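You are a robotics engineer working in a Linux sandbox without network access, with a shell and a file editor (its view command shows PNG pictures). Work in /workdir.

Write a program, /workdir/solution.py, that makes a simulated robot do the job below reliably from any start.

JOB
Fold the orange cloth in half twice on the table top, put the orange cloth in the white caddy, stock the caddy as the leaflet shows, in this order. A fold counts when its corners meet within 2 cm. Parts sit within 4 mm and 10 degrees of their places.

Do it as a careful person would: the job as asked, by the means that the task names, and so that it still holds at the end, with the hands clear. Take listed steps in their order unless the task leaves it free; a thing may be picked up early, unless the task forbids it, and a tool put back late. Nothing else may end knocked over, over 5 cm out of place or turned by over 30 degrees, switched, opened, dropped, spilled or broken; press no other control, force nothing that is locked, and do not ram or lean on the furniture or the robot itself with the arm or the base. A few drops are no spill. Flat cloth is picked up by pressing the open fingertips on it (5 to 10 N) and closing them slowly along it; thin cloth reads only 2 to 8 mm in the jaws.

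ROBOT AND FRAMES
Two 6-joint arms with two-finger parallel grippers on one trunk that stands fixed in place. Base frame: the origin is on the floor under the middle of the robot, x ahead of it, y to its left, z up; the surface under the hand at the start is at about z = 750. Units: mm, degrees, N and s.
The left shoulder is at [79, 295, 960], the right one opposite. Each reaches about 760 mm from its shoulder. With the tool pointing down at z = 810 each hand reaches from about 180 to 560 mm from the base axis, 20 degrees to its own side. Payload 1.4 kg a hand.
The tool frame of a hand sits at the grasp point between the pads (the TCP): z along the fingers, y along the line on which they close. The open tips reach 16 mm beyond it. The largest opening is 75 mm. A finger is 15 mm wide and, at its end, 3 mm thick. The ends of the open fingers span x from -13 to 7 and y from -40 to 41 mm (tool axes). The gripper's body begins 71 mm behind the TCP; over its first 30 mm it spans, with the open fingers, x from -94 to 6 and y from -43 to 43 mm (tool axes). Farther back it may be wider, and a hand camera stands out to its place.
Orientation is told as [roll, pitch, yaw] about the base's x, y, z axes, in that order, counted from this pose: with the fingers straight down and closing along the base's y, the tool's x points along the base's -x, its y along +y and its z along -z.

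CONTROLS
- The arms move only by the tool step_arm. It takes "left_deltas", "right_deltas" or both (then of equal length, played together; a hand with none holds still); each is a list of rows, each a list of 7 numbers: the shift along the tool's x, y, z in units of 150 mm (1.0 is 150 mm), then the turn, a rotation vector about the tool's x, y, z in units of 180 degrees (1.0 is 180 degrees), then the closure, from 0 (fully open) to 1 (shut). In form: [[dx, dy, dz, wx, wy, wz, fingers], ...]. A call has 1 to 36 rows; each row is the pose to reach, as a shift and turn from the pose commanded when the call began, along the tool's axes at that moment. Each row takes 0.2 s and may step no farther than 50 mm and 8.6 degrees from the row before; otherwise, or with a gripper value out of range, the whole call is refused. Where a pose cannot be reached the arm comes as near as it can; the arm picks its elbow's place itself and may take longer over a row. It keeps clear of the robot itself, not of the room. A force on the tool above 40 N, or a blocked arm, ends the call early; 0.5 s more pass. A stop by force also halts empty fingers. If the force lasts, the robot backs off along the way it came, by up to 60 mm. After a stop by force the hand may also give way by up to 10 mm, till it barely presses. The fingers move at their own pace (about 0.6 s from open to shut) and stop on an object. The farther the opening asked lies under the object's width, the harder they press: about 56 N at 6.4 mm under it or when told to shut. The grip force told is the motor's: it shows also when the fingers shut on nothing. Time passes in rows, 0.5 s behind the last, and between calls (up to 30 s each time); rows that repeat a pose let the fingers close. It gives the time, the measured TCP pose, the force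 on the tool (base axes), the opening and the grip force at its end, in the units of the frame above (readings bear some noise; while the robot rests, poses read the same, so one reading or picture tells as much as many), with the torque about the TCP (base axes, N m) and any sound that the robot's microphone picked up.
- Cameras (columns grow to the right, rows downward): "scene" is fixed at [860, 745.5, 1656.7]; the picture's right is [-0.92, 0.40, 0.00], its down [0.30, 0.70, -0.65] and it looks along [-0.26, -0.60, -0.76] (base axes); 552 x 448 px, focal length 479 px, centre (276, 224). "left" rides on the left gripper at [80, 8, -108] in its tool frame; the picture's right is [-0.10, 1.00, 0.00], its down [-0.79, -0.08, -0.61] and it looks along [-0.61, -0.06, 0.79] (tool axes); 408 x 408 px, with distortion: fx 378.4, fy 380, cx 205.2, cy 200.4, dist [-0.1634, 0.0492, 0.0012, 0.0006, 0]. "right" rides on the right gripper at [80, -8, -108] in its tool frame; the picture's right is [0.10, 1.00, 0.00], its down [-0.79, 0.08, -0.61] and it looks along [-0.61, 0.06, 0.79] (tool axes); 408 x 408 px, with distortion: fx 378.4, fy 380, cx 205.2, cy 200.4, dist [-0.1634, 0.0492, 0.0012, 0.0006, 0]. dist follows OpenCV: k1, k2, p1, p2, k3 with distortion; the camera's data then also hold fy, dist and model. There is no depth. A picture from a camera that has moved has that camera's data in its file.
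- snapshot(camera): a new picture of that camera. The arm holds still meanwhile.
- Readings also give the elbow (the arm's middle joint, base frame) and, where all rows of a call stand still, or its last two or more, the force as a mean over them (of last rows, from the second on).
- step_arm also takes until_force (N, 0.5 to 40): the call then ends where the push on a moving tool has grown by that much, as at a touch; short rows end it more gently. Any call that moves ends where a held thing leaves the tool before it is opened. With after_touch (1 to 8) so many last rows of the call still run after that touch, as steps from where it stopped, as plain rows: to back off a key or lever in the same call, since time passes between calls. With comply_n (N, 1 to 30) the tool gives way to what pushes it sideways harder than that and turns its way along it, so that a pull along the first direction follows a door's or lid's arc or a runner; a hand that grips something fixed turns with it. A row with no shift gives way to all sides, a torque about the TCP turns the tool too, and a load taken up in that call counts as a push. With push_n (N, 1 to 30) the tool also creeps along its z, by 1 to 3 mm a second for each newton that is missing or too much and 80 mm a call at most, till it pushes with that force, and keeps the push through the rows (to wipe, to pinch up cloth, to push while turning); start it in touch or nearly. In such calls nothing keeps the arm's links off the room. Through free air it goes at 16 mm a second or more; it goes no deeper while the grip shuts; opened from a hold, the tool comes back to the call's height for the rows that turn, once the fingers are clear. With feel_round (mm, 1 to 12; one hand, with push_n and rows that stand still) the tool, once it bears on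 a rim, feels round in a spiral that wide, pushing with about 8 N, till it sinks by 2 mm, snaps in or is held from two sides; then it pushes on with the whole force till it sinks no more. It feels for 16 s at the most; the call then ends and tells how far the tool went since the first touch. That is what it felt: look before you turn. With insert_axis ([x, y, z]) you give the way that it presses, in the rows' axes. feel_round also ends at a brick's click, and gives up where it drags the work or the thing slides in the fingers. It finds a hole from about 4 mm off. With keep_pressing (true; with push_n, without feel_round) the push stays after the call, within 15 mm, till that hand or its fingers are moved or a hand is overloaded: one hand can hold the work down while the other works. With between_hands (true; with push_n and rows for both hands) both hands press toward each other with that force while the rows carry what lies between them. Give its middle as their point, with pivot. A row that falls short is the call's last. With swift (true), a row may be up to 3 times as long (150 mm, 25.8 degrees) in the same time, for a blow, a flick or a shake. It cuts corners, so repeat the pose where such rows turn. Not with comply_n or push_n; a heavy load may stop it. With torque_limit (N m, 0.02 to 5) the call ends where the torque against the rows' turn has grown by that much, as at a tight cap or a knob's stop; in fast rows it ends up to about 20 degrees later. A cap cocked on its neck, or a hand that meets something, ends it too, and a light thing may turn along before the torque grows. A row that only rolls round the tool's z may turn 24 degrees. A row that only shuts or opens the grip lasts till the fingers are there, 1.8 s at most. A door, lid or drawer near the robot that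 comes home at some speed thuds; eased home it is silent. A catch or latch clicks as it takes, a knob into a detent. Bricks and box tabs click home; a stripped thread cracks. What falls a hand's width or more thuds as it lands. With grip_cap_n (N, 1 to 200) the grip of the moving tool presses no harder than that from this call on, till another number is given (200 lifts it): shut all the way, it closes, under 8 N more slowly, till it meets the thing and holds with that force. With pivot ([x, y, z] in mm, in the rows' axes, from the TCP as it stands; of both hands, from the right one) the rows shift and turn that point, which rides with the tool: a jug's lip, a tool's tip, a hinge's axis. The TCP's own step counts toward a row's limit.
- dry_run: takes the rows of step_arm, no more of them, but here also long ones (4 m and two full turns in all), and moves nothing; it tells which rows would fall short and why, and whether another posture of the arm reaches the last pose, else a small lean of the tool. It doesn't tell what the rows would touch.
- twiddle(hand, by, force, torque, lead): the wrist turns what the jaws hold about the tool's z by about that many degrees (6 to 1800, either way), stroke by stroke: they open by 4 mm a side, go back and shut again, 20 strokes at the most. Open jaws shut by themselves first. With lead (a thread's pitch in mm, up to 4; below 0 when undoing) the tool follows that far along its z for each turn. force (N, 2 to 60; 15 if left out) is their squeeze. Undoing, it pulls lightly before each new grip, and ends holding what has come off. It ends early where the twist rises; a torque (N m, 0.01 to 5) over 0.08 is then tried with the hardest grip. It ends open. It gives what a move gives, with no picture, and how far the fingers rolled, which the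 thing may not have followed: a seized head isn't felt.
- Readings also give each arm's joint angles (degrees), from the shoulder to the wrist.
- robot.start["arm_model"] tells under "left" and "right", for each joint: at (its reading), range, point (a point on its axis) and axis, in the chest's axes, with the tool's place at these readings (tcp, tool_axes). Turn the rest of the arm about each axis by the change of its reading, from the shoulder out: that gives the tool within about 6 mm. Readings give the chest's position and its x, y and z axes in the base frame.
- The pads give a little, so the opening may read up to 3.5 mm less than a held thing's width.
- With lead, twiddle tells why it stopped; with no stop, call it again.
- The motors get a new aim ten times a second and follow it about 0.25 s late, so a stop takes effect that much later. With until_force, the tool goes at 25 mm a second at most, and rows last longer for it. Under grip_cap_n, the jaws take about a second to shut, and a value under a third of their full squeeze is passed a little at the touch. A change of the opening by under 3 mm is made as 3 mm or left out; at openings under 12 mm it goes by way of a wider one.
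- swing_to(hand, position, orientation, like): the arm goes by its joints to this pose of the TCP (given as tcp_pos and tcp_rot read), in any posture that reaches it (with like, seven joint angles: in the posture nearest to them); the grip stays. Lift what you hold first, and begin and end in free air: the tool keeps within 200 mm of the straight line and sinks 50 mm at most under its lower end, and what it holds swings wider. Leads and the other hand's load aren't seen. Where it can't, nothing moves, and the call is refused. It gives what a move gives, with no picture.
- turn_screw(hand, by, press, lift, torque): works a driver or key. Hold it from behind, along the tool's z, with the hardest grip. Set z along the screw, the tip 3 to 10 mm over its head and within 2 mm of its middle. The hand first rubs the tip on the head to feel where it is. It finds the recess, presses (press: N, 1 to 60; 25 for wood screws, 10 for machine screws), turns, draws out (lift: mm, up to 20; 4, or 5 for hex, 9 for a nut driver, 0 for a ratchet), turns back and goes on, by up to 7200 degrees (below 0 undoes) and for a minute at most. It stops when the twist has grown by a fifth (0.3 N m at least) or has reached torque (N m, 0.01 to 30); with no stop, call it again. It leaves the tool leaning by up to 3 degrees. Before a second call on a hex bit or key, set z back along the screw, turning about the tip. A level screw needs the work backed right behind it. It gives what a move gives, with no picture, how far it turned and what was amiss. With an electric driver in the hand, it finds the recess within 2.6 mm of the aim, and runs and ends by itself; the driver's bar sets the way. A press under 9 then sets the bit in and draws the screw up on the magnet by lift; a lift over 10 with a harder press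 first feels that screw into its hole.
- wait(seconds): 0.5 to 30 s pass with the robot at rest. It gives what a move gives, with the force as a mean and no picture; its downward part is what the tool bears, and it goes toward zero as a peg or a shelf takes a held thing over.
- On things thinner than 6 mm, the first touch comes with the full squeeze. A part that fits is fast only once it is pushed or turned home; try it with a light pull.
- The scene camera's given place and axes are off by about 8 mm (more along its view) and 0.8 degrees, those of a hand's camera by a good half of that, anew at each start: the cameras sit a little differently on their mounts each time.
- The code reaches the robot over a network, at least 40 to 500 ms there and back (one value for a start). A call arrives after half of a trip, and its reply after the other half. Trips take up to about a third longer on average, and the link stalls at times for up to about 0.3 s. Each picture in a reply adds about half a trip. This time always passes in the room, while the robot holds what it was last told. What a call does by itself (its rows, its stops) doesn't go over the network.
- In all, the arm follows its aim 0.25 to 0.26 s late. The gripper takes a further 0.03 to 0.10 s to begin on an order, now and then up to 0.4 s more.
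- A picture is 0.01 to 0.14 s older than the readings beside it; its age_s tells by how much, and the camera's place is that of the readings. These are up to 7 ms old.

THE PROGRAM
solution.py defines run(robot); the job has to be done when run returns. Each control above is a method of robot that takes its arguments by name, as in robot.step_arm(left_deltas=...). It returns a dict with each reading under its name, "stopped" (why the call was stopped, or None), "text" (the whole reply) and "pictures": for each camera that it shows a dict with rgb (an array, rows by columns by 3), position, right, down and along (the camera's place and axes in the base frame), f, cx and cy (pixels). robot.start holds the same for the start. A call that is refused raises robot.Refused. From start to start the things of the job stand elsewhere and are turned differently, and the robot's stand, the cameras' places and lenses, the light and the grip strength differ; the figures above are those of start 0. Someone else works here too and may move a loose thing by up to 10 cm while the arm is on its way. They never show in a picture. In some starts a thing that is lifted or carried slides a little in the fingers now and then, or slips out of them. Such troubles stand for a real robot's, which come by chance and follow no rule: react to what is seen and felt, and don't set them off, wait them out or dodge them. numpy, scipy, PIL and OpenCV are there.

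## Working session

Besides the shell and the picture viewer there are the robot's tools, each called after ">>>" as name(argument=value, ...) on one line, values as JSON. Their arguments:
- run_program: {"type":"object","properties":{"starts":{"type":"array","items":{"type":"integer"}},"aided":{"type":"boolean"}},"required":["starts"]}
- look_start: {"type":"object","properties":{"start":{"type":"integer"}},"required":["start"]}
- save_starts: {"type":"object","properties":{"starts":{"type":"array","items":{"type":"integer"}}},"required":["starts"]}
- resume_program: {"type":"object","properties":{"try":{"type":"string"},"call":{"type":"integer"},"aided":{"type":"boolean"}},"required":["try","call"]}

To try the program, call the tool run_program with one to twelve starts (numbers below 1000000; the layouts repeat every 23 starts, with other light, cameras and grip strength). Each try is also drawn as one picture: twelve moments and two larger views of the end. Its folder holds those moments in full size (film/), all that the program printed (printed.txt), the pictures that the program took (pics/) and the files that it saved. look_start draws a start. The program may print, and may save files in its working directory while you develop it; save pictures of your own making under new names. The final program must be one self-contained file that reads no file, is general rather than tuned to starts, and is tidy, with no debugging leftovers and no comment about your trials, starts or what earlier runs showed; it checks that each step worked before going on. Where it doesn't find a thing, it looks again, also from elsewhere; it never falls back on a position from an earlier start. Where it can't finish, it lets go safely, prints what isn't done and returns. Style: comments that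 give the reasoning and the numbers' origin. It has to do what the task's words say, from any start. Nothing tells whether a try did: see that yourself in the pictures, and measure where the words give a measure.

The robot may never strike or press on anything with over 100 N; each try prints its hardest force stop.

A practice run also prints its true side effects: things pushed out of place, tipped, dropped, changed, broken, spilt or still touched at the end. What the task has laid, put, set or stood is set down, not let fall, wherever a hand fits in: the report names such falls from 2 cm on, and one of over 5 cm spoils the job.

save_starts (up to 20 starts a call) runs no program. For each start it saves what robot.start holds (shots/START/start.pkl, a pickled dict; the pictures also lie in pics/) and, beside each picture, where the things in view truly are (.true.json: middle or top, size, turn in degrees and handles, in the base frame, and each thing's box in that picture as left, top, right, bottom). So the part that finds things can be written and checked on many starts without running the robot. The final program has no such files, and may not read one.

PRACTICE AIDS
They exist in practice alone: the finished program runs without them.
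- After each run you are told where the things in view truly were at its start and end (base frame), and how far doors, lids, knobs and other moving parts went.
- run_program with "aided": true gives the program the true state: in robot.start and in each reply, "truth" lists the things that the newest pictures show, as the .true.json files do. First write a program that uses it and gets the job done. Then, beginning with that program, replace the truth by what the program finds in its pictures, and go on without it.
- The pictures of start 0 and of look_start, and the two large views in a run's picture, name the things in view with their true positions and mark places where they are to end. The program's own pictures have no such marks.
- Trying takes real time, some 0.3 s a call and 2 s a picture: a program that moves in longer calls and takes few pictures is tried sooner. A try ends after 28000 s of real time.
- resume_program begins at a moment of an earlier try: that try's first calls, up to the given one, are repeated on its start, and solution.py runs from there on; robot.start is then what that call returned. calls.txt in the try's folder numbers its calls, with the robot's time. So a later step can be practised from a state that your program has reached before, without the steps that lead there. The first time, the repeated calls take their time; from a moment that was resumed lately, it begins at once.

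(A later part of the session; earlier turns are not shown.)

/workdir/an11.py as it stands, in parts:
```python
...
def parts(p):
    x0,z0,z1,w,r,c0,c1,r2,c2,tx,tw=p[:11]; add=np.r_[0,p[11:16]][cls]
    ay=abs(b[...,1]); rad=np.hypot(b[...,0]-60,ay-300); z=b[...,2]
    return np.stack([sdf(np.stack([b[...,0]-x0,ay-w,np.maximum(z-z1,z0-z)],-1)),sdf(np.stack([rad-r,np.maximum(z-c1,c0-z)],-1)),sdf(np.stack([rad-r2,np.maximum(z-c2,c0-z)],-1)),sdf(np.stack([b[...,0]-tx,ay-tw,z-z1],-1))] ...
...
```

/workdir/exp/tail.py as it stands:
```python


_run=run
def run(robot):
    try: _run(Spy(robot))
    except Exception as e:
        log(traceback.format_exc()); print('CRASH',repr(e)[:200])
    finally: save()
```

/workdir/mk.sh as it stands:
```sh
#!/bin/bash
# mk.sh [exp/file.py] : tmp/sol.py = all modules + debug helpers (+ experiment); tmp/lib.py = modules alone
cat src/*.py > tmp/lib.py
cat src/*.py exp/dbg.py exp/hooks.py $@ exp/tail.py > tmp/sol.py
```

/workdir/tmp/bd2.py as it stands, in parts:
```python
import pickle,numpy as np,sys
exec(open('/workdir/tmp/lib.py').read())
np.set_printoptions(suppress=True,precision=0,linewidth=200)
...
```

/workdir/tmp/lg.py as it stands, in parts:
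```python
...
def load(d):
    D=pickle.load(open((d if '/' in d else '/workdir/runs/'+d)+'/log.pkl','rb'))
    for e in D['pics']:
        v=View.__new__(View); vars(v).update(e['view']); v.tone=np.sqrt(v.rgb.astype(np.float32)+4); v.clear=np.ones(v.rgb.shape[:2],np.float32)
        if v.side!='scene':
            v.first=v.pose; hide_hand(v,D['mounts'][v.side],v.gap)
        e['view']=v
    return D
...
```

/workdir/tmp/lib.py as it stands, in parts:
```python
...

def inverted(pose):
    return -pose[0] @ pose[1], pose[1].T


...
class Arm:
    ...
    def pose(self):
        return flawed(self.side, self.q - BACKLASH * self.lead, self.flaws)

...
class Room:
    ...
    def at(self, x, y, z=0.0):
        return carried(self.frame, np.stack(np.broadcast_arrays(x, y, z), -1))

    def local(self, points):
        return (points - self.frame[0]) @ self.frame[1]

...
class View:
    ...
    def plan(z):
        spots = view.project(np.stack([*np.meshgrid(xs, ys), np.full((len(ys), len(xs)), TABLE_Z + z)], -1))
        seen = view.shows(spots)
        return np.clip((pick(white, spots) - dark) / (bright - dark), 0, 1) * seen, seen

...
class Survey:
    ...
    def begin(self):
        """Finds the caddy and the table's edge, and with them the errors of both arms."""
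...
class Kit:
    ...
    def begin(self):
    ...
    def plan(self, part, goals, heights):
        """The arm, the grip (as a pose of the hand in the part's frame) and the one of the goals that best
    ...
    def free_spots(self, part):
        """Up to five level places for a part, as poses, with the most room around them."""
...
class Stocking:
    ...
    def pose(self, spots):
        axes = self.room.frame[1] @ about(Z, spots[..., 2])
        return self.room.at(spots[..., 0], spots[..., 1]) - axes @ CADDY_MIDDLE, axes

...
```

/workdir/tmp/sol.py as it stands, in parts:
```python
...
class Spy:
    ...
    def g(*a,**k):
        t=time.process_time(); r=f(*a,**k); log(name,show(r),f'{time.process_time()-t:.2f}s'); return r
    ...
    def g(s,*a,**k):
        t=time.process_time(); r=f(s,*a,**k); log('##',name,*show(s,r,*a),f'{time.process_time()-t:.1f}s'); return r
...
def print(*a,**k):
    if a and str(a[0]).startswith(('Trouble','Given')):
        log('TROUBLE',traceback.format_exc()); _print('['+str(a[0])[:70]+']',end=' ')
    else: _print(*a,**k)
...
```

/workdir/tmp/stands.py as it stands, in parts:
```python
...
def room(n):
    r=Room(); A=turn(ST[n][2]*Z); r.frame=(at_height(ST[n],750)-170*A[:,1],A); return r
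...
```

View /workdir/tmp/z1.png

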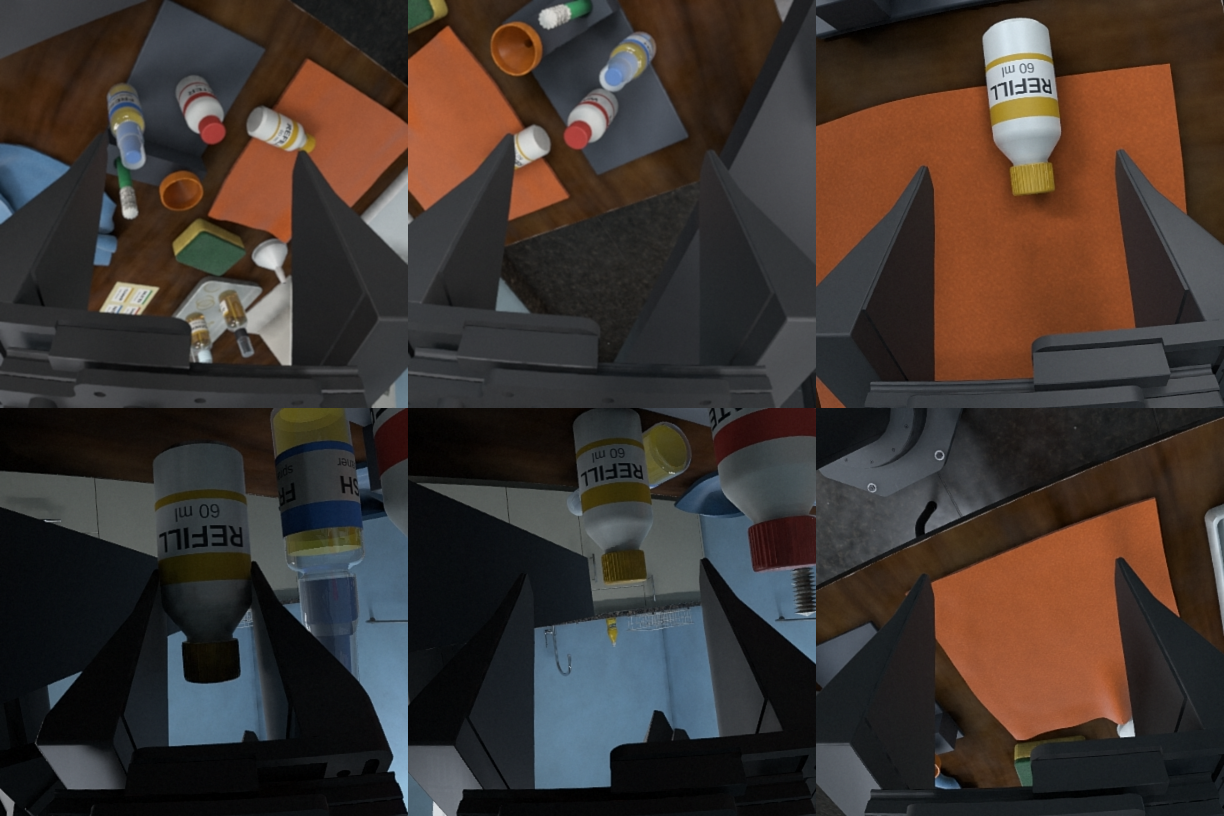

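```bash
cd /workdir; cat src/25_shape.py
```

```text
# ------------------------------------------------------------------ keeping clear

# The hand as balls (x, y, z, radius) in tool axes, after pictures of it. For a finger, y counts
# outward from its pad.
FINGER_BALLS = np.array([(x, out, z, r) for z, out, r, xs in (
    (13, 1.5, 3, (-2, 4)), (0, 2, 4, (-13, -4, 4)), (-15, 3, 5, (-22, -9, 4)), (-32, 5, 7, (-32, -14, 4)),
    (-50, 9, 10, (-55, -35, -15, 3)), (-61, 12, 12, (-92, -72, -50, -25, 0))) for x in xs], float)
BODY_BALLS = np.array([*[(x, y, -78, 16) for x in (-80, -44, -8) for y in (-30, 0, 30)],
                       *[(-44, 0, z, 31) for z in (-105, -135, -165, -185)], (-82, 0, -100, 25),
                       *[(x, 0, -108, 8) for x in (0, 20, 40, 60)], (80, 0, -108, 24)], float)
# Behind the wrist, as far as dry_run keeps the other arm off: its motor, its link, the forearm and the elbow.
# Rows give the way back along upper arm, forearm and link, the way across the link, and the radius.
ARM_BALLS = np.array([(0, 0, 0, 70, 34), (0, 0, 0.6 * WRIST_LINK, 0, 48),
                      *[(0, s, WRIST_LINK, 0, 40 if s < 250 else 75) for s in range(0, 260, 50)]])
TIP_BALLS = 10    # so many of the first balls are the fingers' ends
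FINGERTIPS = vec(2, 0, 16)
SIGHT = unit(vec(-0.42, 0, 0.91))    # tool axes: the middle of what the camera sees past the open fingers
# Where a hand waits: drawn back to its own side, out of the other's way and of the scene camera's view.
PARKED = {"left": (vec(230, 470, 1000), tool(20, 20)), "right": (vec(230, -470, 1000), tool(-20, 20))}


def body(arm, pose, gap):
    """The hand, its load and the forearm as balls in the base frame."""
    finger = FINGER_BALLS + vec(0, gap / 2, 0, 0)
    hand = np.vstack([np.stack([finger, finger * vec(1, -1, 1, 1)], 1).reshape(-1, 4), BODY_BALLS, arm.load])
    q = inverse(arm.side, pose)
    ways = np.concatenate([links(q), links(q + vec(0, 0, 0, 90, 0, 0))[..., 2:, :]], -2)
    forearm = (pose[0] + pose[1] @ WRIST_IN_TOOL)[..., None, :] - ARM_BALLS[:, :4] @ ways
    centres = np.concatenate([pose[0][..., None, :] + hand[:, :3] @ pose[1].swapaxes(-1, -2), forearm], -2)
    radii = np.broadcast_to(np.r_[hand[:, 3], ARM_BALLS[:, 4]], centres.shape[:-1])
    return np.concatenate([centres, radii[..., None]], -1)


def clearance(balls, others):
    """For each ball, the air between it and the nearest of the others."""
    a, b = balls[..., :3], others[..., :3]
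    squares = (a * a).sum(-1)[..., None] + (b * b).sum(-1)[..., None, :] - 2 * a @ b.swapaxes(-1, -2)
    return (np.sqrt(np.maximum(squares, 0)) - others[..., None, :, 3]).min(-1) - balls[..., 3]


def box(pose, xs, ys, zs):
    """A box over these ranges in a pose's frame, as its middle's pose and its half sizes."""
    low, high = np.array([xs, ys, zs], float).T
    return (carried(pose, (low + high) / 2), pose[1]), (high - low) / 2


def off_box(balls, pose, half):
    beyond = abs((balls[..., :3] - pose[0]) @ pose[1]) - half
    return norm(np.maximum(beyond, 0)) + np.minimum(beyond.max(-1), 0) - balls[..., 3]


def placed(point, axes, anchor=FINGERTIPS):
    """The pose with these axes that brings `anchor` (tool axes) to `point`."""
    place = point - (axes @ anchor[..., None])[..., 0]
    return place, np.broadcast_to(axes, (*place.shape, 3))


def fingertips(arm):
    return carried(arm.pose, FINGERTIPS)


class Room:
    """What the hands keep clear of, by name: boxes, and things made of balls. Its frame has its origin
    on the table's near edge, x along that edge to the right and y into the table."""

    def __init__(self, arms):
        self.arms, self.frame = arms, None
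        self.berth = 0    # mm that are kept from the things over and above the margins
        base = np.zeros(3), np.eye(3)
        # The robot's beam and turrets reach as far as dry_run lets a hand come. Until the table has
        # been searched, the hands stay above bottle height.
        self.boxes = {"beam": [box(base, (-100, 173), (-440, 440), (755, 858))],
                      "unknown": [box(base, (0, 2000), (-2000, 2000), (0, TABLE_Z + 125))]}
        self.things = {"turrets": np.array([(*place[:2], z, 75) for place in TURRET.values() for z in (880, 940)])}

    def at(self, x, y, z=0.0):
        return carried(self.frame, np.stack(np.broadcast_arrays(x, y, z), -1))

    def local(self, points):
        return (points - self.frame[0]) @ self.frame[1]

    def other(self, arm):
        return next(other for other in self.arms.values() if other is not arm)

    def air(self, balls, but=()):
        """For each ball of a hand, the air around it. The fingers' ends may touch the table."""
        gaps = [clearance(balls, np.vstack([thing for name, thing in self.things.items() if name not in but])) - self.berth]
        for name, boxes in self.boxes.items():
            for one in boxes if name not in but else ():
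                gaps.append(off_box(balls, *one))
                if name == "table":
                    gaps[-1] += 4    # its height is well known
                    gaps[-1][..., :TIP_BALLS] = 100
        return np.min(gaps, 0)

    def misfits(self, arm, pose, gap, but=(), margin=10):
        """By how much a pose comes too near to the joints' limits and to all that is not named in `but`."""
        balls, other, q = body(arm, pose, gap), self.other(arm), arm.joints(pose)
        # The robot refuses to come near its beam, and goes by the motors' readings.
        beam = off_box(body(arm, forward(arm.side, q), gap), *self.boxes["beam"][0]).min(-1, keepdims=True)
        out = [6 - joint_room(q), (margin - self.air(balls, but)) / 3, 2 * (3 - beam) * ("beam" not in but)]
        if other.side not in but:
            out.append(crowding(balls, body(other, other.pose, other.gap)))
        return np.maximum(np.concatenate(out, -1), 0)

    def strain(self, *args, **options):
        return (self.misfits(*args, **options) ** 2).sum(-1)

    def contrive(self, wishes, gap, like):
        """Turns each hand as little as need be about its fingertips, so that it is within reach and clear;
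        least readily about the line on which it closes, which would twist the cloth. Its slant changes by little
        more than 25 degrees, or it could get caught behind a bottle. A wish is (point, axes) by arm. Returns the
        poses by arm."""
        but = [arm.side for arm in wishes]

        def poses(x):
            return {arm: placed(point, axes @ turn(x[..., 3 * i:3 * i + 3]))
                    for i, (arm, (point, axes)) in enumerate(wishes.items())}

        def misses(x):
            tried = poses(x)
            out = [x / np.tile((40, 10, 20), len(wishes)), np.maximum(abs(x[..., ::3]) - 25, 0) / 3,
                   *[self.misfits(arm, pose, gap, but) for arm, pose in tried.items()]]
            if len(tried) == 2:
                out.append(crowding(*[body(arm, pose, gap) for arm, pose in tried.items()]))
            return np.concatenate(out, -1)

        def slope(step):
            tried = misses(start + step + 0.01 * np.eye(len(step) + 1, len(step), -1))
            return (tried[1:] - tried[0]).T / 0.01

        start = np.concatenate([turn_of(axes.T @ like[arm][1]) for arm, (_, axes) in wishes.items()])
        fit = least_squares(lambda step: misses(start + step), 0 * start, slope, x_scale=10, ftol=1e-3, max_nfev=25)
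        return poses(start + fit.x)

    def route(self, arm, goal, but=()):
        """The clearest of the ways that rise, go over by the joints and come down, and its strain."""
        start, gap = arm.pose, max(arm.gap, arm.opening)
        ends = self.strain(arm, stacked([start, goal]), gap, but, margin=18).max()    # no way avoids these

        def rise(pose, height, back, aside):
            way = Z - back * pose[1][:, 2] * vec(1, 1, 0) - back * toward(arm.bearing(pose[0]))
            way += aside * toward(heading(pose[0] - self.other(arm).pose[0]))
            q = arm.joints(shifted(pose, np.outer(np.linspace(0, height, int(height / 25) + 1), way)), 16)
            # Where the wrist would come near a limit, the hand leans instead.
            q[:, 3:] = np.clip(q, np.minimum(JOINT_LOW + 6, q[0]), np.maximum(JOINT_HIGH - 6, q[0]))[:, 3:]
            return list(zip(*flawed(arm.side, q, arm.flaws)))

        best = (np.inf, None, None)
        asides = (0,) if self.other(arm).side in but else (0, 0.9)
        weights = vec(1, 1, 900, 200) / 150
        for up, down, back, aside in sorted(grid(*[(0, 45, 95, 150, 210)] * 2, (0, 0.35), asides), key=weights.dot):
            detour = weights @ (up, down, back, aside)
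            if best[0] < detour + 0.3:
                break
            first, last = rise(start, up, back, aside), rise(goal, down, back, aside)[::-1]
            way = [*first[1:], *arm.arc(first[-1], last[0]), *last[1:]]
            strains = self.strain(arm, stacked(way), gap, but, margin=18)
            # Going straight up or down beside a thing is safe at any distance, crossing is not.
            strain = max(strains.max() - ends, 0) + strains[len(first) - 1:-len(last)].sum()
            best = min(best, (strain + detour, strain, way), key=lambda option: option[0])
        return best[2], best[1]

    def travel(self, arm, goal, but=(), opening=None, speed=230, ask=True):
        """Takes a hand through free air to a pose; an empty other hand that is in the way is parked."""
        other = self.other(arm)
        way, strain = self.route(arm, goal, (*but, other.side))
        if crowding(body(arm, stacked(way), arm.gap), body(other, other.pose, other.gap)).any():
            if ask and not len(other.load):
                self.park(other, ask=False)
            way, strain = self.route(arm, goal, but)
        if strain > 300:
            raise Trouble(f"the {arm.side} hand has no clear way")
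        stopped = arm.move(*way, speed=speed, opening=opening)
        if stopped == "out of reach":    # the robot finds the arms too near to each other, or a joint at its end
            self.step_aside(arm)
        if stopped == "out of reach" or not stopped and apart(arm.pose, goal)[0] > 13:
            arm.start_anew()
            stopped = arm.move(*self.route(arm, goal, but)[0], speed=speed)
        if stopped:
            raise Trouble(f"the {arm.side} hand was stopped on its way: {stopped}")

    def step_aside(self, arm):
        """Moves a hand by 60 mm to where it has the most room."""
        poses = placed(arm.pose[0] + 60 * unit(grid((-1, 0, 1), (-1, 0, 1), (0.3, 1))), arm.pose[1], np.zeros(3))
        arm.move(chosen(poses, self.strain(arm, poses, arm.gap, margin=25).argmin()), speed=100)

    def park(self, arm, ask=True):
        if apart(arm.pose, PARKED[arm.side])[0] > 40:
            self.travel(arm, PARKED[arm.side], ask=ask)


def crowding(balls, others):
    """By how much two arms are too near. The robot's own check refuses moves from about 15 mm on, and goes
    by the motors' readings."""
    return np.maximum(40 - clearance(balls, others), 0) / 3
```

```bash
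cd /workdir; ls runs/077_start2718/; cat exp/light.py | head -120; cat fakeall.sh; wc -l fake.py; cat exp/resdata.py | cut -c1-200 | head -20; cat exp/r1.py | head -60; grep -n "TABLE_END =" src/*.py
```

```text
calls.txt
film
film.png
log.txt
pics
printed.txt
solution.py

# light logging: no pictures are kept
class _Null(list):
    def append(s,e): list.append(s,None if e is None else dict(tag=e['tag'],truth=e['truth']))
LOG=_Null()
def save(): pass
NOW['cap']=900
#!/bin/bash
# every layout in its own process, two at a time
echo "$@" | tr ' ' '\n' | xargs -P2 -I{} sh -c 'python fake.py {} 2>&1 | sed "s/\[[0-9, ]*\]//g" | tr "\n" " " | cut -c1-420'
29 fake.py

RES={2693: {'jaws': [50.0, -20.0, 1.0], 'side': -1, 'hover': [-14.8, 208.4, 132.8], 'place': [-14.7, 123.5, 30.1], 'call': 132}, 2694: {'jaws': [50.0, -20.0, 1.0], 'side': -1, 'hover': [-19.7, 205.1, 

def run(robot):
    import re
    d=RES[int(re.search(r'start(\d+)',os.getcwd()).group(1))]
    Survey.__init__.__globals__['stated_mount']=lambda robot,side:None
    S=Survey(robot); K=Kit(S); C=Cloth(K); arm=S.arms['left']; room=S.room
    scene()
    c=find(NOW['truth'],'white caddy','top') 
    if c is None: c=dict(top=(463,610),yaw=-90)
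    f=flat_pose(vec(*c['top'][:2],c['yaw'])); room.frame=NOW['F']=carried(f,-170*Y),f[1]
    del room.boxes['unknown']
    jaws=vec(*d['jaws']); side=d['side']
    arm.flaws[9:12]=turn_of(arm.pose[1].T@C.axes((50,*jaws[1:])))
    arm.flaws[12:15]=room.at(*d['hover'])-fingertips(arm)
    arm.opening=0
    arm.swing(arm.pose)
    C.layers=4; C.hooks={arm:vec(0,0)}; C.open_side=side
    place=vec(*d['place'][:2],4)+(0,1,0)
    def show(tag):
        scene(); c=find(NOW['truth'],'orange cloth')
        if c is None: print(tag,None); return
        P=room.local(vec(*c['own_corners'])); P=P[np.argsort(P[:,2])] if 'o' not in NOW else P
        print(tag,P.round().astype(int).tolist(),round(norm(P[:,None,:2]-P[:,:2]).max()),end=' ')
    variant(C,arm,place,jaws,side,show)
    show('free')
    S.robot.snapshot(camera='left')

def leave(C,arm,camera,rows,slants,speed=45):
    rows=vec(*rows)
    ways={arm:np.r_[C.tip(arm),arm.gap]+rows}
    like,jaws={arm:arm.pose},{arm:[C.jaws(arm.pose[1],camera)]}
    C.unhook()
    for row,slant in enumerate(slants,1):
        poses={arm:C.jaw_pose(ways[arm][row,:3],ways[arm][row,3],np.r_[slant,jaws[arm][0][1:]])}
        like=C.room.contrive({arm:(carried(pose,FINGERTIPS),pose[1]) for arm,pose in poses.items()},rows[row,3],like)
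        jaws[arm].append(C.jaws(like[arm][1],camera))
    C.trace(ways,jaws,speed,free=False)
def down(C,arm,place,jaws,rows):
    C.carry([{arm:(place+row[:3],C.axes((row[3],*jaws[1:])))} for row in vec(*rows)],55)
src/50_survey.py:5:TABLE_END = 715.0    # mm from the caddy's middle to the table's right end
```

```bash
cd /workdir; cat fake.py | head -220
```

```text
# kinematic stand-in for the robot, to catch plain bugs before a run
import pickle,sys,json,os,time,numpy as np
os.makedirs('/workdir/tmp/fk',exist_ok=True); os.chdir('/workdir/tmp/fk')
G={}; exec(compile(open('/workdir/tmp/sol.py').read(),'/workdir/tmp/sol.py','exec'),G)
class R:
    class Refused(Exception): pass
    def __init__(s,n):
        s.start=pickle.load(open(f'/workdir/shots/{n}/start.pkl','rb')); s.start['truth']=json.load(open(f'/workdir/shots/{n}/pics/000_scene.true.json'))['things']
        s.c={h:(np.array(s.start[h+'_tcp_pos']),G['from_rpy'](s.start[h+'_tcp_rot'])) for h in('left','right')}; s.t=0; s.gap={h:75. for h in s.c}
        s.m={h:G['stated_mount'](s,h) for h in s.c}
    def rep(s):
        r=dict(s.start); r['stopped']=None; r['text']=''; r['time_s']=round(s.t,1); r['pictures']=dict(r['pictures'])
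        for h,(p,A) in s.c.items():
            r[h+'_tcp_pos']=p.tolist(); r[h+'_tcp_rot']=G['to_rpy'](A).tolist(); c=G['compose']((p,A),s.m[h]); r[h+'_finger_gap']=max(s.gap[h],3)
            r['pictures'][h]=dict(r['pictures'][h],position=c[0],right=c[1][:,0],down=c[1][:,1],along=c[1][:,2])
        return r
    def step_arm(s,**k):
        for h in s.c:
            if h+'_deltas' in k:
                d=np.array(k[h+'_deltas']); assert len(d)<=36; p,A=s.c[h]; s.c[h]=(p+A@d[-1,:3]*150,A@G['turn'](d[-1,3:6]*180)); s.gap[h]=75*(1-d[-1,6]); assert 0<=d[:,6].min()<=d[:,6].max()<=1
        s.t+=len(d)*.2+.7; return s.rep()
    def swing_to(s,hand,position,orientation): s.c[hand]=(np.array(position),G['from_rpy'](orientation)); s.t+=2.5; return s.rep()
    def snapshot(s,camera): s.t+=.3; return s.rep()
    def wait(s,seconds): s.t+=seconds; return s.rep()
G["Survey"].see_caddy=lambda s,*a:True
G["Survey"].see_edge=lambda s,*a:True
G['true_mount']=lambda v,m:m
if os.path.exists('/workdir/exp/fakes.py'): exec(open('/workdir/exp/fakes.py').read(),G)
for n in sys.argv[1:]: r=R(int(n)); t=time.process_time(); G['START']=int(n); G['run'](r); print(n,'time',round(r.t),'cpu',round(time.process_time()-t,1))
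```

```bash
cd /workdir; cat > tmp/replay.py <<'EOF'
import pickle,sys,json,os,glob,numpy as np
from PIL import Image
G={}; exec(compile(open('/workdir/tmp/lib.py').read(),'/workdir/tmp/lib.py','exec'),G)
run=sys.argv[1]; n=int(run.split('start')[1])
def pic(f):
    d=json.load(open(f[:-4]+'.json')); d['rgb']=np.array(Image.open(f).convert('RGB')); return d
class R:
    class Refused(Exception): pass
    def __init__(s):
        s.start=pickle.load(open(f'/workdir/shots/{n%23}/start.pkl','rb'))
        s.m={h:G['stated_mount'](s,h) for h in ('left','right')}
        s.files=[f for f in sorted(glob.glob(f'/workdir/runs/{run}/pics/*.png')) if '/000_' not in f]
        s.c={}; s.t=0; s.gap={h:75. for h in s.m}
        s.start['pictures']={h:pic(f'/workdir/runs/{run}/pics/000_{h}.png') for h in ('left','right','scene')}
        for h in s.m: s.setp(h,s.start['pictures'][h])
        s.start=s.rep()
    def setp(s,h,p):
        c=(np.array(p['position']),np.array([p['right'],p['down'],p['along']]).T); s.c[h]=G['compose'](c,G['inverted'](s.m[h]))
    def rep(s):
        r=dict(s.start); r['stopped']=None; r['text']=''; r['pictures']=dict(r['pictures'])
        for h,(p,A) in s.c.items():
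            r[h+'_tcp_pos']=p.tolist(); r[h+'_tcp_rot']=G['to_rpy'](A).tolist(); r[h+'_finger_gap']=max(s.gap[h],3)
        return r
    def step_arm(s,**k):
        for h in s.c:
            if h+'_deltas' in k:
                d=np.array(k[h+'_deltas']); p,A=s.c[h]; s.c[h]=(p+A@d[-1,:3]*150,A@G['turn'](d[-1,3:6]*180)); s.gap[h]=75*(1-d[-1,6])
        return s.rep()
    def swing_to(s,hand,position,orientation): s.c[hand]=(np.array(position),G['from_rpy'](orientation)); return s.rep()
    def snapshot(s,camera):
        f=next(f for f in s.files if camera in f); s.files.remove(f); p=pic(f)
        if camera in s.m: s.setp(camera,p)
        r=s.rep(); r['pictures'][camera]=p; return r
r=R(); job=G['Job'](r); job.survey.begin(); job.kit.begin(); kit=job.kit; room=job.room
for p in kit.parts: print(p.name,room.local(p.pose[0]).round(),p.upright)
L=room.local(kit.level).round().astype(int)
for y in range(250,30,-10): print('%3d'%y,''.join('#' if ((abs(L[:,0]-x)<5)&(abs(L[:,1]-y)<5)).any() else '.' for x in range(490,700,10)))
if len(sys.argv)>2: exec(open(sys.argv[2]).read())
EOF
cat > tmp/rp1.py <<'EOF'
for part in kit.parts[:3]:
    if part.upright: continue
    goals=kit.free_spots(part); print([room.local(g[0]).round().tolist() for g in goals])
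    for berth in (0,4,8,12):
        room.berth=berth
        pl=kit.plan(part,goals,G['GRIP_HEIGHTS'][part.name]-np.array([5,17]))
        print(part.name,berth,pl and (pl[0].side,room.local(pl[2][0]).round()))
    room.berth=0
    for x,y in ((640,50),(600,50),(660,100),(660,150),(660,200)):
        pl=kit.plan(part,[(room.at(x,y),np.eye(3))],G['GRIP_HEIGHTS'][part.name]-np.array([5,17])); print(x,y,pl and pl[0].side)
EOF
./mk.sh >/dev/null; (timeout 200 python tmp/replay.py 077_start2718 tmp/rp1.py; timeout 200 python tmp/replay.py 069_start2711 tmp/rp1.py) 2>&1 | tail -90
```

```text
spray [578. 165.   0.] True
refill bottle [435. 127.  18.] False
water bottle [516. 129.   6.] True
funnel [493. 219.   6.] True
brush [559. 220.   6.] True
250 .....................
240 .....................
230 ..............##.....
220 .............#####...
210 .............#####...
200 .............#####...
190 .............#####...
180 .............#####...
170 ..............###....
160 ..............##.....
150 .............##......
140 .............#.......
130 ............#.....#..
120 ................##...
110 ..............###....
100 ......#.....####.....
 90 .....##.....##.......
 80 ............#........
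 70 .....................
 60 ...................#.
 50 ..................##.
 40 .................###.
[[660.0, 200.0, 0.0], [640.0, 230.0, 0.0], [640.0, 170.0, 0.0], [610.0, 100.0, 0.0], [620.0, 140.0, 0.0]]
refill bottle 0 ('left', array([610., 100.,   0.]))
refill bottle 4 None
refill bottle 8 None
refill bottle 12 None
640 50 None
600 50 None
660 100 None
660 150 None
660 200 None
spray [595. 135.   6.] True
refill bottle [455. 119.  18.] False
water bottle [503.  54.   0.] True
funnel [498. 202.   6.] True
brush [564. 213.   6.] True
250 .....................
240 .....................
230 .....................
220 .....................
210 .....................
200 .....................
190 .....................
180 ....##...............
170 ...#####.............
160 ..######...........#.
150 ..#####............#.
140 ..#####...........##.
130 ..####...........##..
120 ..#####.........##...
110 ...#####.......##....
100 ....#####......#.....
 90 .......###......####.
 80 ........##......####.
 70 ................####.
 60 ................####.
 50 ................####.
 40 ...............#####.
[[640.0, 40.0, 0.0], [660.0, 70.0, 0.0], [680.0, 140.0, 0.0], [680.0, 40.0, 0.0], [530.0, 120.0, 6.0]]
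refill bottle 0 ('left', array([640.,  40.,   0.]))
refill bottle 4 ('left', array([640.,  40.,   0.]))
refill bottle 8 ('left', array([640.,  40.,   0.]))
refill bottle 12 ('left', array([640.,  40.,   0.]))
640 50 left
600 50 left
660 100 left
660 150 left
660 200 left
```

```bash
cd /workdir; sed -n 1,330p src/70_cloth.py
```

```text
# ------------------------------------------------------------------ seeing the cloth

CLOTH, LAYER = 246.0, 6.0    # its side and its thickness
LEFT, RIGHT, NEAR, FAR = -1, 1, -1, 1


def cloth_rim(view, room, top):
    """The outline of a cloth that is `top` high: points (x, y) in the room's frame, and their outward normals."""
    mask = cv2.morphologyEx(orange(view) * view.clear, cv2.MORPH_OPEN, np.ones((3, 3)))
    mask = cv2.morphologyEx(mask, cv2.MORPH_CLOSE, np.ones((11, 11))).astype(np.uint8)    # the dark gaps between layers
    contours = cv2.findContours(mask, cv2.RETR_EXTERNAL, cv2.CHAIN_APPROX_NONE)[0]
    rim = [np.zeros((0, 4))]

    def outward(points):
        return unit(np.roll(points, -5, 0) - np.roll(points, 5, 0)) @ vec((0, 1), (-1, 0))

    for contour in contours:
        if cv2.contourArea(contour) > max(300, 0.2 * max(map(cv2.contourArea, contours))):
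            spots = contour[:, 0] + 0.5 * outward(contour[:, 0].astype(float))
            # The camera sees the foot of an edge that faces it, and the top of one that faces away.
            foot, brink = [room.local(view.on_level(spots, TABLE_Z + z))[:, :2] for z in (2, top - 2)]
            normals = -outward(foot)
            facing = (normals * (room.local(view.pose[0])[:2] - foot)).sum(1) > 0
            rim.append(np.c_[np.where(facing[:, None], foot, brink), normals][view.shows(spots + 4 * outward(spots))])
    return np.hsplit(np.vstack(rim), 2)


def cloth_corner(rim, side, end=NEAR):
    """Where a side's edge and the near or far edge of an outline meet, or None."""
    points, normals = rim
    if len(points) < 30:
        return None
    tip = points[(points @ (side, end)).argmax()]
    lines = []
    for out in ((0, end), (side, 0)):
        on = points[(normals @ out > 0.8) & (abs(norm(points - tip) - 29) < 25)]
        if len(on) < 10 or norm(np.ptp(on, axis=0)) < 14:
            return None
        lines.append(cv2.fitLine(on.astype(np.float32), cv2.DIST_HUBER, 0.7, 0.01, 0.001).reshape(2, 2))
    (a, on_a), (b, on_b) = lines
    if abs(a @ b) > 0.6:
        return None
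    corner = on_a + a * np.linalg.solve(np.c_[a, -b], on_b - on_a)[0]
    return corner.astype(float) if norm(corner - tip) < 20 else None


def along_rim(rim, corner, distance, reach):
    """The point on the line of an outline's near edge at `distance` to the right of a corner, or None. The
    line is fitted to what lies within `reach` of that corner."""
    offsets = rim[0][rim[1][:, 1] < -0.8] - corner
    offsets = offsets[(abs(offsets[:, 1]) < 0.35 * abs(offsets[:, 0]) + 3) & (norm(offsets) < reach)]
    if len(offsets) < 20 or np.ptp(offsets[:, 0]) < 40:
        return None
    way = cv2.fitLine(offsets.astype(np.float32), cv2.DIST_HUBER, 0.7, 0.01, 0.001)[:2, 0]
    return corner + distance * way * np.sign(way[0])


# ------------------------------------------------------------------ folding the cloth

# Pinched up from the flat, the cloth comes with a pleat of any depth, too uncertain for corners that are to
# meet. So it is slid a little over the table's edge and taken by its faces. A finger needs 13 mm of it;
# from 20 mm on, it droops.
OVERHANG = 16.0
INSET = 22.0    # mm from a corner to the fingers that hold it, as a rule
# What so many layers read when squeezed. Less means a missed layer, more a curled edge or the table.
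GAPS = {1: (1.8, 5), 2: (4.15, 6.8), 4: (7.4, 14)}
PRESS = 4.0     # N on the cloth, to slide it
CLOTH_LEFT = CADDY_HALF + 17    # where its left edge is to be: beside the caddy, far from the parts


def laying_aim(slant):
    """How far inward of the lying corners the second fold's held ones are aimed. A steep hand drags the lying
    half out with it. The top layer ends 4 mm inward, and slips out by as much when the stack is bent in the hand."""
    return np.interp(slant, (45, 70), (-16, -5.5))


class Cloth:
    """Both folds bring the corners to the table's near edge, where a hand can take them again.
    A hand's `jaws` are (slant, lean, camera): see `axes`."""

    def __init__(self, kit):
        self.kit, self.survey, self.room = kit, kit.survey, kit.room
        self.hands = {LEFT: self.survey.arms["left"], RIGHT: self.survey.arms["right"]}
        self.layers = 1
        self.open_side = None    # where all four corners lie after the second fold
        self.corners = vec((CLOTH_LEFT, 0), (CLOTH_LEFT + CLOTH, 0))    # the near ones, left and right
        self.outline = None    # as last measured
        self.hooks = {}    # by arm: the held corner from the fingertips, as the cloth lay when it was taken
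        self.turned_side = RIGHT    # the end that the second fold turns over
        self.inset = INSET
        self.thin_grips = self.thick_grips = 0    # how often, at this step, a layer was missed or the edge curled
        self.raked = False    # whether the last scoop has drawn the cloth farther over the edge

    @property
    def top(self):
        return self.layers * LAYER

    @property
    def overhang(self):
        """The top layer may lie a little farther in, and must overhang too."""
        return OVERHANG + 3 * (self.layers > 1) + 3 * np.clip(self.thin_grips - self.thick_grips, -1, 2)

    def corner(self, side):
        return self.corners[(side + 1) // 2]

    def grip_spot(self, side):
        return self.corner(side) + unit(self.corner(-side) - self.corner(side)) * self.inset

    def tip(self, arm):
        return self.room.local(fingertips(arm))

    def past(self, view):
        """A view without the parts and the other hand."""
        other = self.room.other(self.survey.arms[view.side])
        return view.without(np.vstack([self.kit.balls(), body(other, other.pose, other.gap)]))

    def rim(self, view):
        return cloth_rim(self.past(view), self.room, self.top)

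    def near_corners(self, rim):
        """By side, those that an outline shows. The second crease is a wide loop and makes no corner."""
        sides = (LEFT, RIGHT) if self.layers < 4 else (self.open_side,)
        seen = {side: corner for side in sides if (corner := cloth_corner(rim, side)) is not None}
        if self.layers == 4 and seen:
            seen[-self.open_side] = along_rim(rim, seen[self.open_side], -self.open_side * CLOTH / 2, 80)
        return {side: corner for side, corner in seen.items() if corner is not None}

    def measure(self, depth=60):
        """Looks for the near corners and the outline up to `depth` mm in. It looks from before the edge,
        where the lowest layer, whose height is known, makes the outline; but steeply, as a stack's shaded face
        may be too dark to count as orange."""
        width = CLOTH / (2 if self.layers == 4 else 1)
        aims, found, views = self.corners, {}, []
        for attempt in range(6):
            points = self.room.at(*(aims[:, None] + grid((-20, 20), (-10, depth))).reshape(-1, 2).T)
            arms = sorted(self.kit.arms, key=lambda arm: norm(points.mean(0) - TURRET[arm.side]))
            self.room.park(arms[1])
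            views.append(self.survey.look(arms[0], points, 130 + 0.85 * width + 40 * attempt, earlier=views,
                                          slope=self.layers * unit(self.room.frame[1] @ (0, min(0.1 * self.layers, 0.2), -1))))
            self.survey.see_edge(views[-1])
            rim = self.rim(views[-1])
            found.update(self.near_corners(rim))
            if len(found) == 2 and abs(norm(found[RIGHT] - found[LEFT]) - width) < 25 + 10 * attempt:
                self.corners, self.outline = vec(found[LEFT], found[RIGHT]), rim[0]
                for corner in self.corners:
                    # A corner that hangs down seems to be at the edge. The far edge tells how much is missing.
                    far = rim[0][(rim[1][:, 1] > 0.8) & (abs(rim[0][:, 0] - corner[0]) < 70), 1]
                    if corner[1] < 8 and len(far) > 20 and 25 < corner[1] - far.max() + CLOTH / min(self.layers, 2) < 75:
                        corner[1] = far.max() - CLOTH / min(self.layers, 2)
                return
            # Look again where the cloth was seen, or farther along.
            aims = vec(*np.percentile(rim[0], (3, 97), axis=0)) if len(rim[0]) else aims + (150 * (-1) ** attempt, 50)
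            aims[:, 1] = aims[:, 1].min()
        raise Trouble("the cloth's corners were not found")

    def has_moved(self, arm):
        """Whether a new picture misses the outline where it was."""
        view = self.past(self.survey.picture(arm))
        view.clear = cv2.erode(view.clear, np.ones((15, 15)), borderValue=0)
        old = self.outline[self.outline[:, 1] > 0]    # what overhangs may droop, and looks different from each side
        steep = unit(view.pose[0] - self.room.at(*old.T))[:, 2] > 0.6
        old = old[view.shows(view.project(self.room.at(*old.T))) & steep][::3]
        new = np.vstack([self.rim(self.survey.update(view))[0], (0, 0)])
        return len(old) > 10 and np.median(norm(old[:, None] - new).min(1)) > 12 + self.top / 2

    def choose(self, options):
        """For one arm or both: of many ways, those that suit best together. An arm's ways are given as their
        costs and their stages, each stage as (poses by way and moment, gap, weight, names of what to ignore).
        Returns the total cost and the ways' numbers by arm."""
        best, balls, costs = {}, [], []
        for arm, (cost, *stages) in options.items():
            for poses, _, weight, *_ in stages:
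                rooms = joint_room(arm.joints(poses))
                cost = cost + weight * (np.maximum(20 - rooms, 0) ** 2 / 500 + np.maximum(6 - rooms, 0) ** 2).sum((1, 2))
            tried = np.argsort(cost)[:250]
            for poses, gap, weight, *but in stages:
                cost[tried] += weight * self.room.strain(arm, chosen(poses, tried), gap, (self.room.other(arm).side, *but)).sum(1) / 3
            best[arm] = tried[np.argsort(cost[tried])[:25]]
            balls.append(np.hstack([body(arm, chosen(poses, best[arm]), gap)[..., len(FINGER_BALLS):, :] for poses, gap, *_ in stages]))
            costs.append(cost[best[arm]])
        total = costs[0]
        if len(options) == 2:
            total = costs[0][:, None] + costs[1] + [(crowding(one, balls[1]) ** 2).sum((1, 2)) / 3 for one in balls[0]]
        return total.min(), {arm: best[arm][i] for arm, i in zip(best, np.unravel_index(total.argmin(), total.shape))}

    def approach(self, poses, openings):
        if len(poses) == 1:
            self.room.park(self.room.other(next(iter(poses))))
        for number, arm in enumerate(sorted(poses, key=lambda arm: apart(arm.pose, poses[arm])[0])):
            self.room.travel(arm, poses[arm], opening=openings[arm], ask=number == 0)

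    def drag(self, starts, ends):
        """Presses shut fingertips on the cloth at one or two places, and slides these to their ends."""
        turns = grid(range(-60, 61, 30), range(-10, 31, 10), range(-105, 106, 15))

        def option(arm, i):
            points = self.room.at(*vec(starts[i], starts[i], ends[i]).T, self.top + vec(35, -4, -4))
            axes = tool(arm.bearing(points[1]) + turns[:, 0], turns[:, 1], turns[:, 2])
            return (turns[:, 1] / 25) ** 2 + (turns[:, 0] / 100) ** 2, (placed(points, axes[:, None]), 0, 1)

        teams = [self.kit.arms] if len(starts) == 2 else [[arm] for arm in self.kit.arms]
        teams = [{arm: option(arm, i) for i, arm in enumerate(team)} for team in teams]
        (_, numbers), team = min(((self.choose(team), team) for team in teams), key=lambda pair: pair[0][0])
        hovers, presses = [{arm: chosen(team[arm][1][0], (numbers[arm], moment)) for arm in team} for moment in (0, 1)]
        self.approach(hovers, dict.fromkeys(team, 0))
        if any(self.has_moved(arm) for arm in team):
            return
        glide({arm: [shifted(pose, 12 * Z), pose, arm.leaning(pose, FINGERTIPS, -PRESS * Z)]
               for arm, pose in presses.items()}, 45, free=False)
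        shifts = {arm: self.room.at(*end) - self.room.at(*start) for arm, start, end in zip(team, starts, ends)}
        goals = {arm: fingertips(arm) + shift for arm, shift in shifts.items()}
        # The soft arm lags by 10 to 20 mm. It is led on bit by bit, as too much overhang cannot be undone.
        glide({arm: [arm.leaning(placed(goals[arm], presses[arm][1]), FINGERTIPS, PRESS * (0.2 * unit(shift) - Z))]
               for arm, shift in shifts.items()}, 45, free=False)
        inward = self.room.frame[1][:, 1]
        for _ in range(6):
            rests = {arm: at_height(goals[arm] - fingertips(arm), 0) for arm in team}
            if max(abs(rest @ inward) for rest in rests.values()) < 1.6:
                break
            glide({arm: [shifted(arm.pose, 0.7 * rest + np.clip(rest @ inward, -1.5, 1.5) * inward)]
                   for arm, rest in rests.items()}, 30, free=False, onward=True)
        glide({arm: [arm.leaning(arm.pose, FINGERTIPS, -PRESS * Z)] for arm in team}, 60, free=False)
        glide({arm: [shifted(arm.pose, 10 * Z), shifted(arm.pose, 60 * Z)] for arm in team}, 70)

    def bring(self, sides):
        """Slides the cloth until it overhangs the edge at the sides that are to be taken."""
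        taken = np.isin((LEFT, RIGHT), sides)
        for attempt in range(8):
            self.measure()
            along, width = unit(self.corners[1] - self.corners[0]), norm(self.corners[1] - self.corners[0])
            if self.layers == 4:    # one hand is all that fits, and cannot turn it
                shares = vec(0.5)
                goals = self.corners + (max(CLOTH_LEFT - 12 - self.corners[0, 0], 0), -self.grip_spot(*sides)[1] - self.overhang)
            else:
                shares, goals = vec(0.15, 0.85), np.c_[CLOTH_LEFT + vec(0, width), np.where(taken, -self.overhang, -4)]
            off, slacks = abs(goals - self.corners), np.where(taken, 3.5, 10) + attempt * (1.5 if self.layers == 4 else 0.5)
            if not self.raked and (off[:, 1] < slacks).all() and off[:, 0].mean() < 10 + 5 * attempt:
                return
            # A corner that droops hides how far it overhangs, and a short slide leaves it hanging. So the cloth
            # is drawn back onto the table where it was raked out, or where the slides come to nothing.
            if self.raked or attempt == 3 and self.layers < 4:
                goals[taken, 1], self.raked = 15, False
            starts, ends = [corners[0] + np.outer(shares, corners[1] - corners[0]) for corners in (self.corners, goals)]
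            inward = np.maximum(16 - np.minimum(starts, ends)[:, 1:], 25)    # the fingers stay over the table
            self.drag(*[points + inward * (-way[1], way[0]) for points, way in ((starts, along), (ends, unit(goals[1] - goals[0])))])
        raise Trouble("the cloth could not be slid to the table's edge")

    def axes(self, jaws):
        """Tool axes with one finger above the other: they point into the table, `slant` degrees from the
        vertical, and `lean` to the right along their pads. The `camera` is on that side of them."""
        slant, lean, camera = np.moveaxis(np.asarray(jaws, float), -1, 0)
        return self.room.frame[1] @ about(X, slant) @ about(-Y, lean) @ about(Z, 90 + 90 * camera) @ FINGERS_DOWN

    def jaws(self, axes, camera):
        """The reverse of `axes`. A roll of the fingers shows as a camera's side that is not quite whole."""
        slant, lean, roll = Rotation.from_matrix(self.room.frame[1].T @ axes @ FINGERS_DOWN).as_euler("XYZ", degrees=True)
        return vec(slant, -lean, camera + wrap(roll - 90 - 90 * camera) / 90)

    def jaw_pose(self, points, gaps, jaws):
        """The poses that bring the lower fingertip to points in the room's frame."""
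        axes = self.axes(jaws)
        anchors = FINGERTIPS + (np.sign(jaws[..., 2]) * gaps / 2)[..., None] * Y
        return placed(carried(self.room.frame, points), axes, anchors)

    @property
    def headroom(self):
        """How high the upper finger stays: the creases are loops, and raise the layers near them."""
        return 1.25 * self.top + 7

    def scoop_way(self, side, slant):
        """Rows (x, y, z, gap) for the lower fingertip: from above, down past the overhang, in under it, up, and
        only then to the table's edge. The upper one stays off the cloth to the last, or it would rake more in;
        on the way up it keeps 8 mm more, by which an outstretched arm may lag."""
        rise = np.sin(np.radians(slant))[..., None]
        low = -np.minimum(22, FULL_GAP * rise - self.headroom + 2)
        ys = np.r_[[-self.overhang - 15] * 3, -11, -9, -8, -2, -2]
        zs = np.where(np.isin(np.arange(8), (2, 3)), low, vec(60, 15, 0, 0, -8, 3, 5, 5))
        uppers = self.headroom + vec(0, 0, 0, 0, 8, 8, 8, 0)
        gaps = np.clip((uppers - np.where(np.arange(8) < 2, low, zs)) / rise, 12, FULL_GAP)
        return np.stack(np.broadcast_arrays(self.grip_spot(side)[0], ys, zs, gaps), -1)

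    def scooping(self, side, cameras=(LEFT, RIGHT)):
        """All jaws worth trying for a scoop at this side, how ill they suit it, and its stages for `choose`."""
        jaws = grid(range(25, 56, 5), range(-50, 51, 10), cameras)
        jaws = jaws[FULL_GAP * np.sin(np.radians(jaws[:, 0])) > self.headroom + 10]
        way = self.scoop_way(side, jaws[:, 0])[:, [0, 2, 3, 6], :3]
        costs = ((jaws[:, 0] - 38 - self.top / 2) / 15) ** 2 + (jaws[:, 1] / 40) ** 4
        return jaws, costs, [(self.jaw_pose(way[:, :3], 70, jaws[:, None]), 70, 1),
                             (self.jaw_pose(way[:, 3:], 30, jaws[:, None]), 30, 1),
                             (self.jaw_pose(way[:, 3:], 4, jaws[:, None]), 4, 1)]

    def carrying(self, points, slants, jaws):
        """The stage for `choose` in which shut jaws are at these points and slants. It weighs less, for
        `carry` can lean them."""
        jaws = np.stack(np.broadcast_arrays(slants, jaws[:, 1:2], jaws[:, 2:]), -1)
        return self.jaw_pose(points, 0, jaws), 8, 0.7

    def trace(self, ways, jaws, speed, free=True):
        """Takes each lower fingertip through its rows (x, y, z, gap), the fingers in step with the arm. Its
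        jaws are the same throughout, or given for each row."""
        ways = {arm: np.c_[way, np.broadcast_to(jaws[arm], (len(way), 3))] for arm, way in ways.items()}
        steps = abs(np.diff([*ways.values()], axis=1))
        spans = np.max([norm(steps[..., :3]), steps[..., 3] / 3, norm(steps[..., 4:6])], (0, 1))
        marks = np.r_[0, np.cumsum(np.ceil(spans / (0.2 * speed)))]
        where = np.r_[1:marks[-1] + 1, marks[-1]]
        paths, openings = {}, {}
        for arm, way in ways.items():
            rows = np.stack([np.interp(where, marks, column) for column in way.T], 1)
            paths[arm] = list(zip(*self.jaw_pose(rows[:, :3], rows[:, 3], rows[:, 4:])))
            openings[arm] = np.interp(where - 1, marks, way[:, 3])    # the arm follows a row later than they do
        stopped = drive(paths, free, openings=openings)
        if stopped and "left the tool" in stopped:    # the cloth has only brushed both fingers in passing
            stopped = drive({arm: path[-1:] for arm, path in paths.items()}, free, openings={arm: way[-1:, 3] for arm, way in ways.items()})
        return stopped

    def closing(self, arm, way, jaws):
        """The rows that end a scoop. A hand that has stayed too low is raised first. Then the lower finger lifts
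        a stack against the upper one, which would otherwise rake its top layer outward."""
        wanted = carried(self.jaw_pose(way[-1, :3], way[-2, 3], jaws), FINGERTIPS)
        lag = vec(0, 0, 0.6 * max(wanted[2] - fingertips(arm)[2], 0), 0)
        lift = (0, 0, 2, 0) + (self.top - LAYER) * vec(0, 0.25, 1, 0)
        return np.vstack([way[-2], way[-2] + lag, way[-1] + lag, way[-1] * (1, 1, 1, 0) + lift + lag / 2])

    def scoop(self, takes, wary):
        """Takes the near edge by its faces; `takes` gives (side, jaws) by arm. Returns whether all are held.
        A close look refines the corners. If it disagrees with their measure, a `wary` hand does not try."""
        jaws = {arm: one for arm, (_, one) in takes.items()}
```

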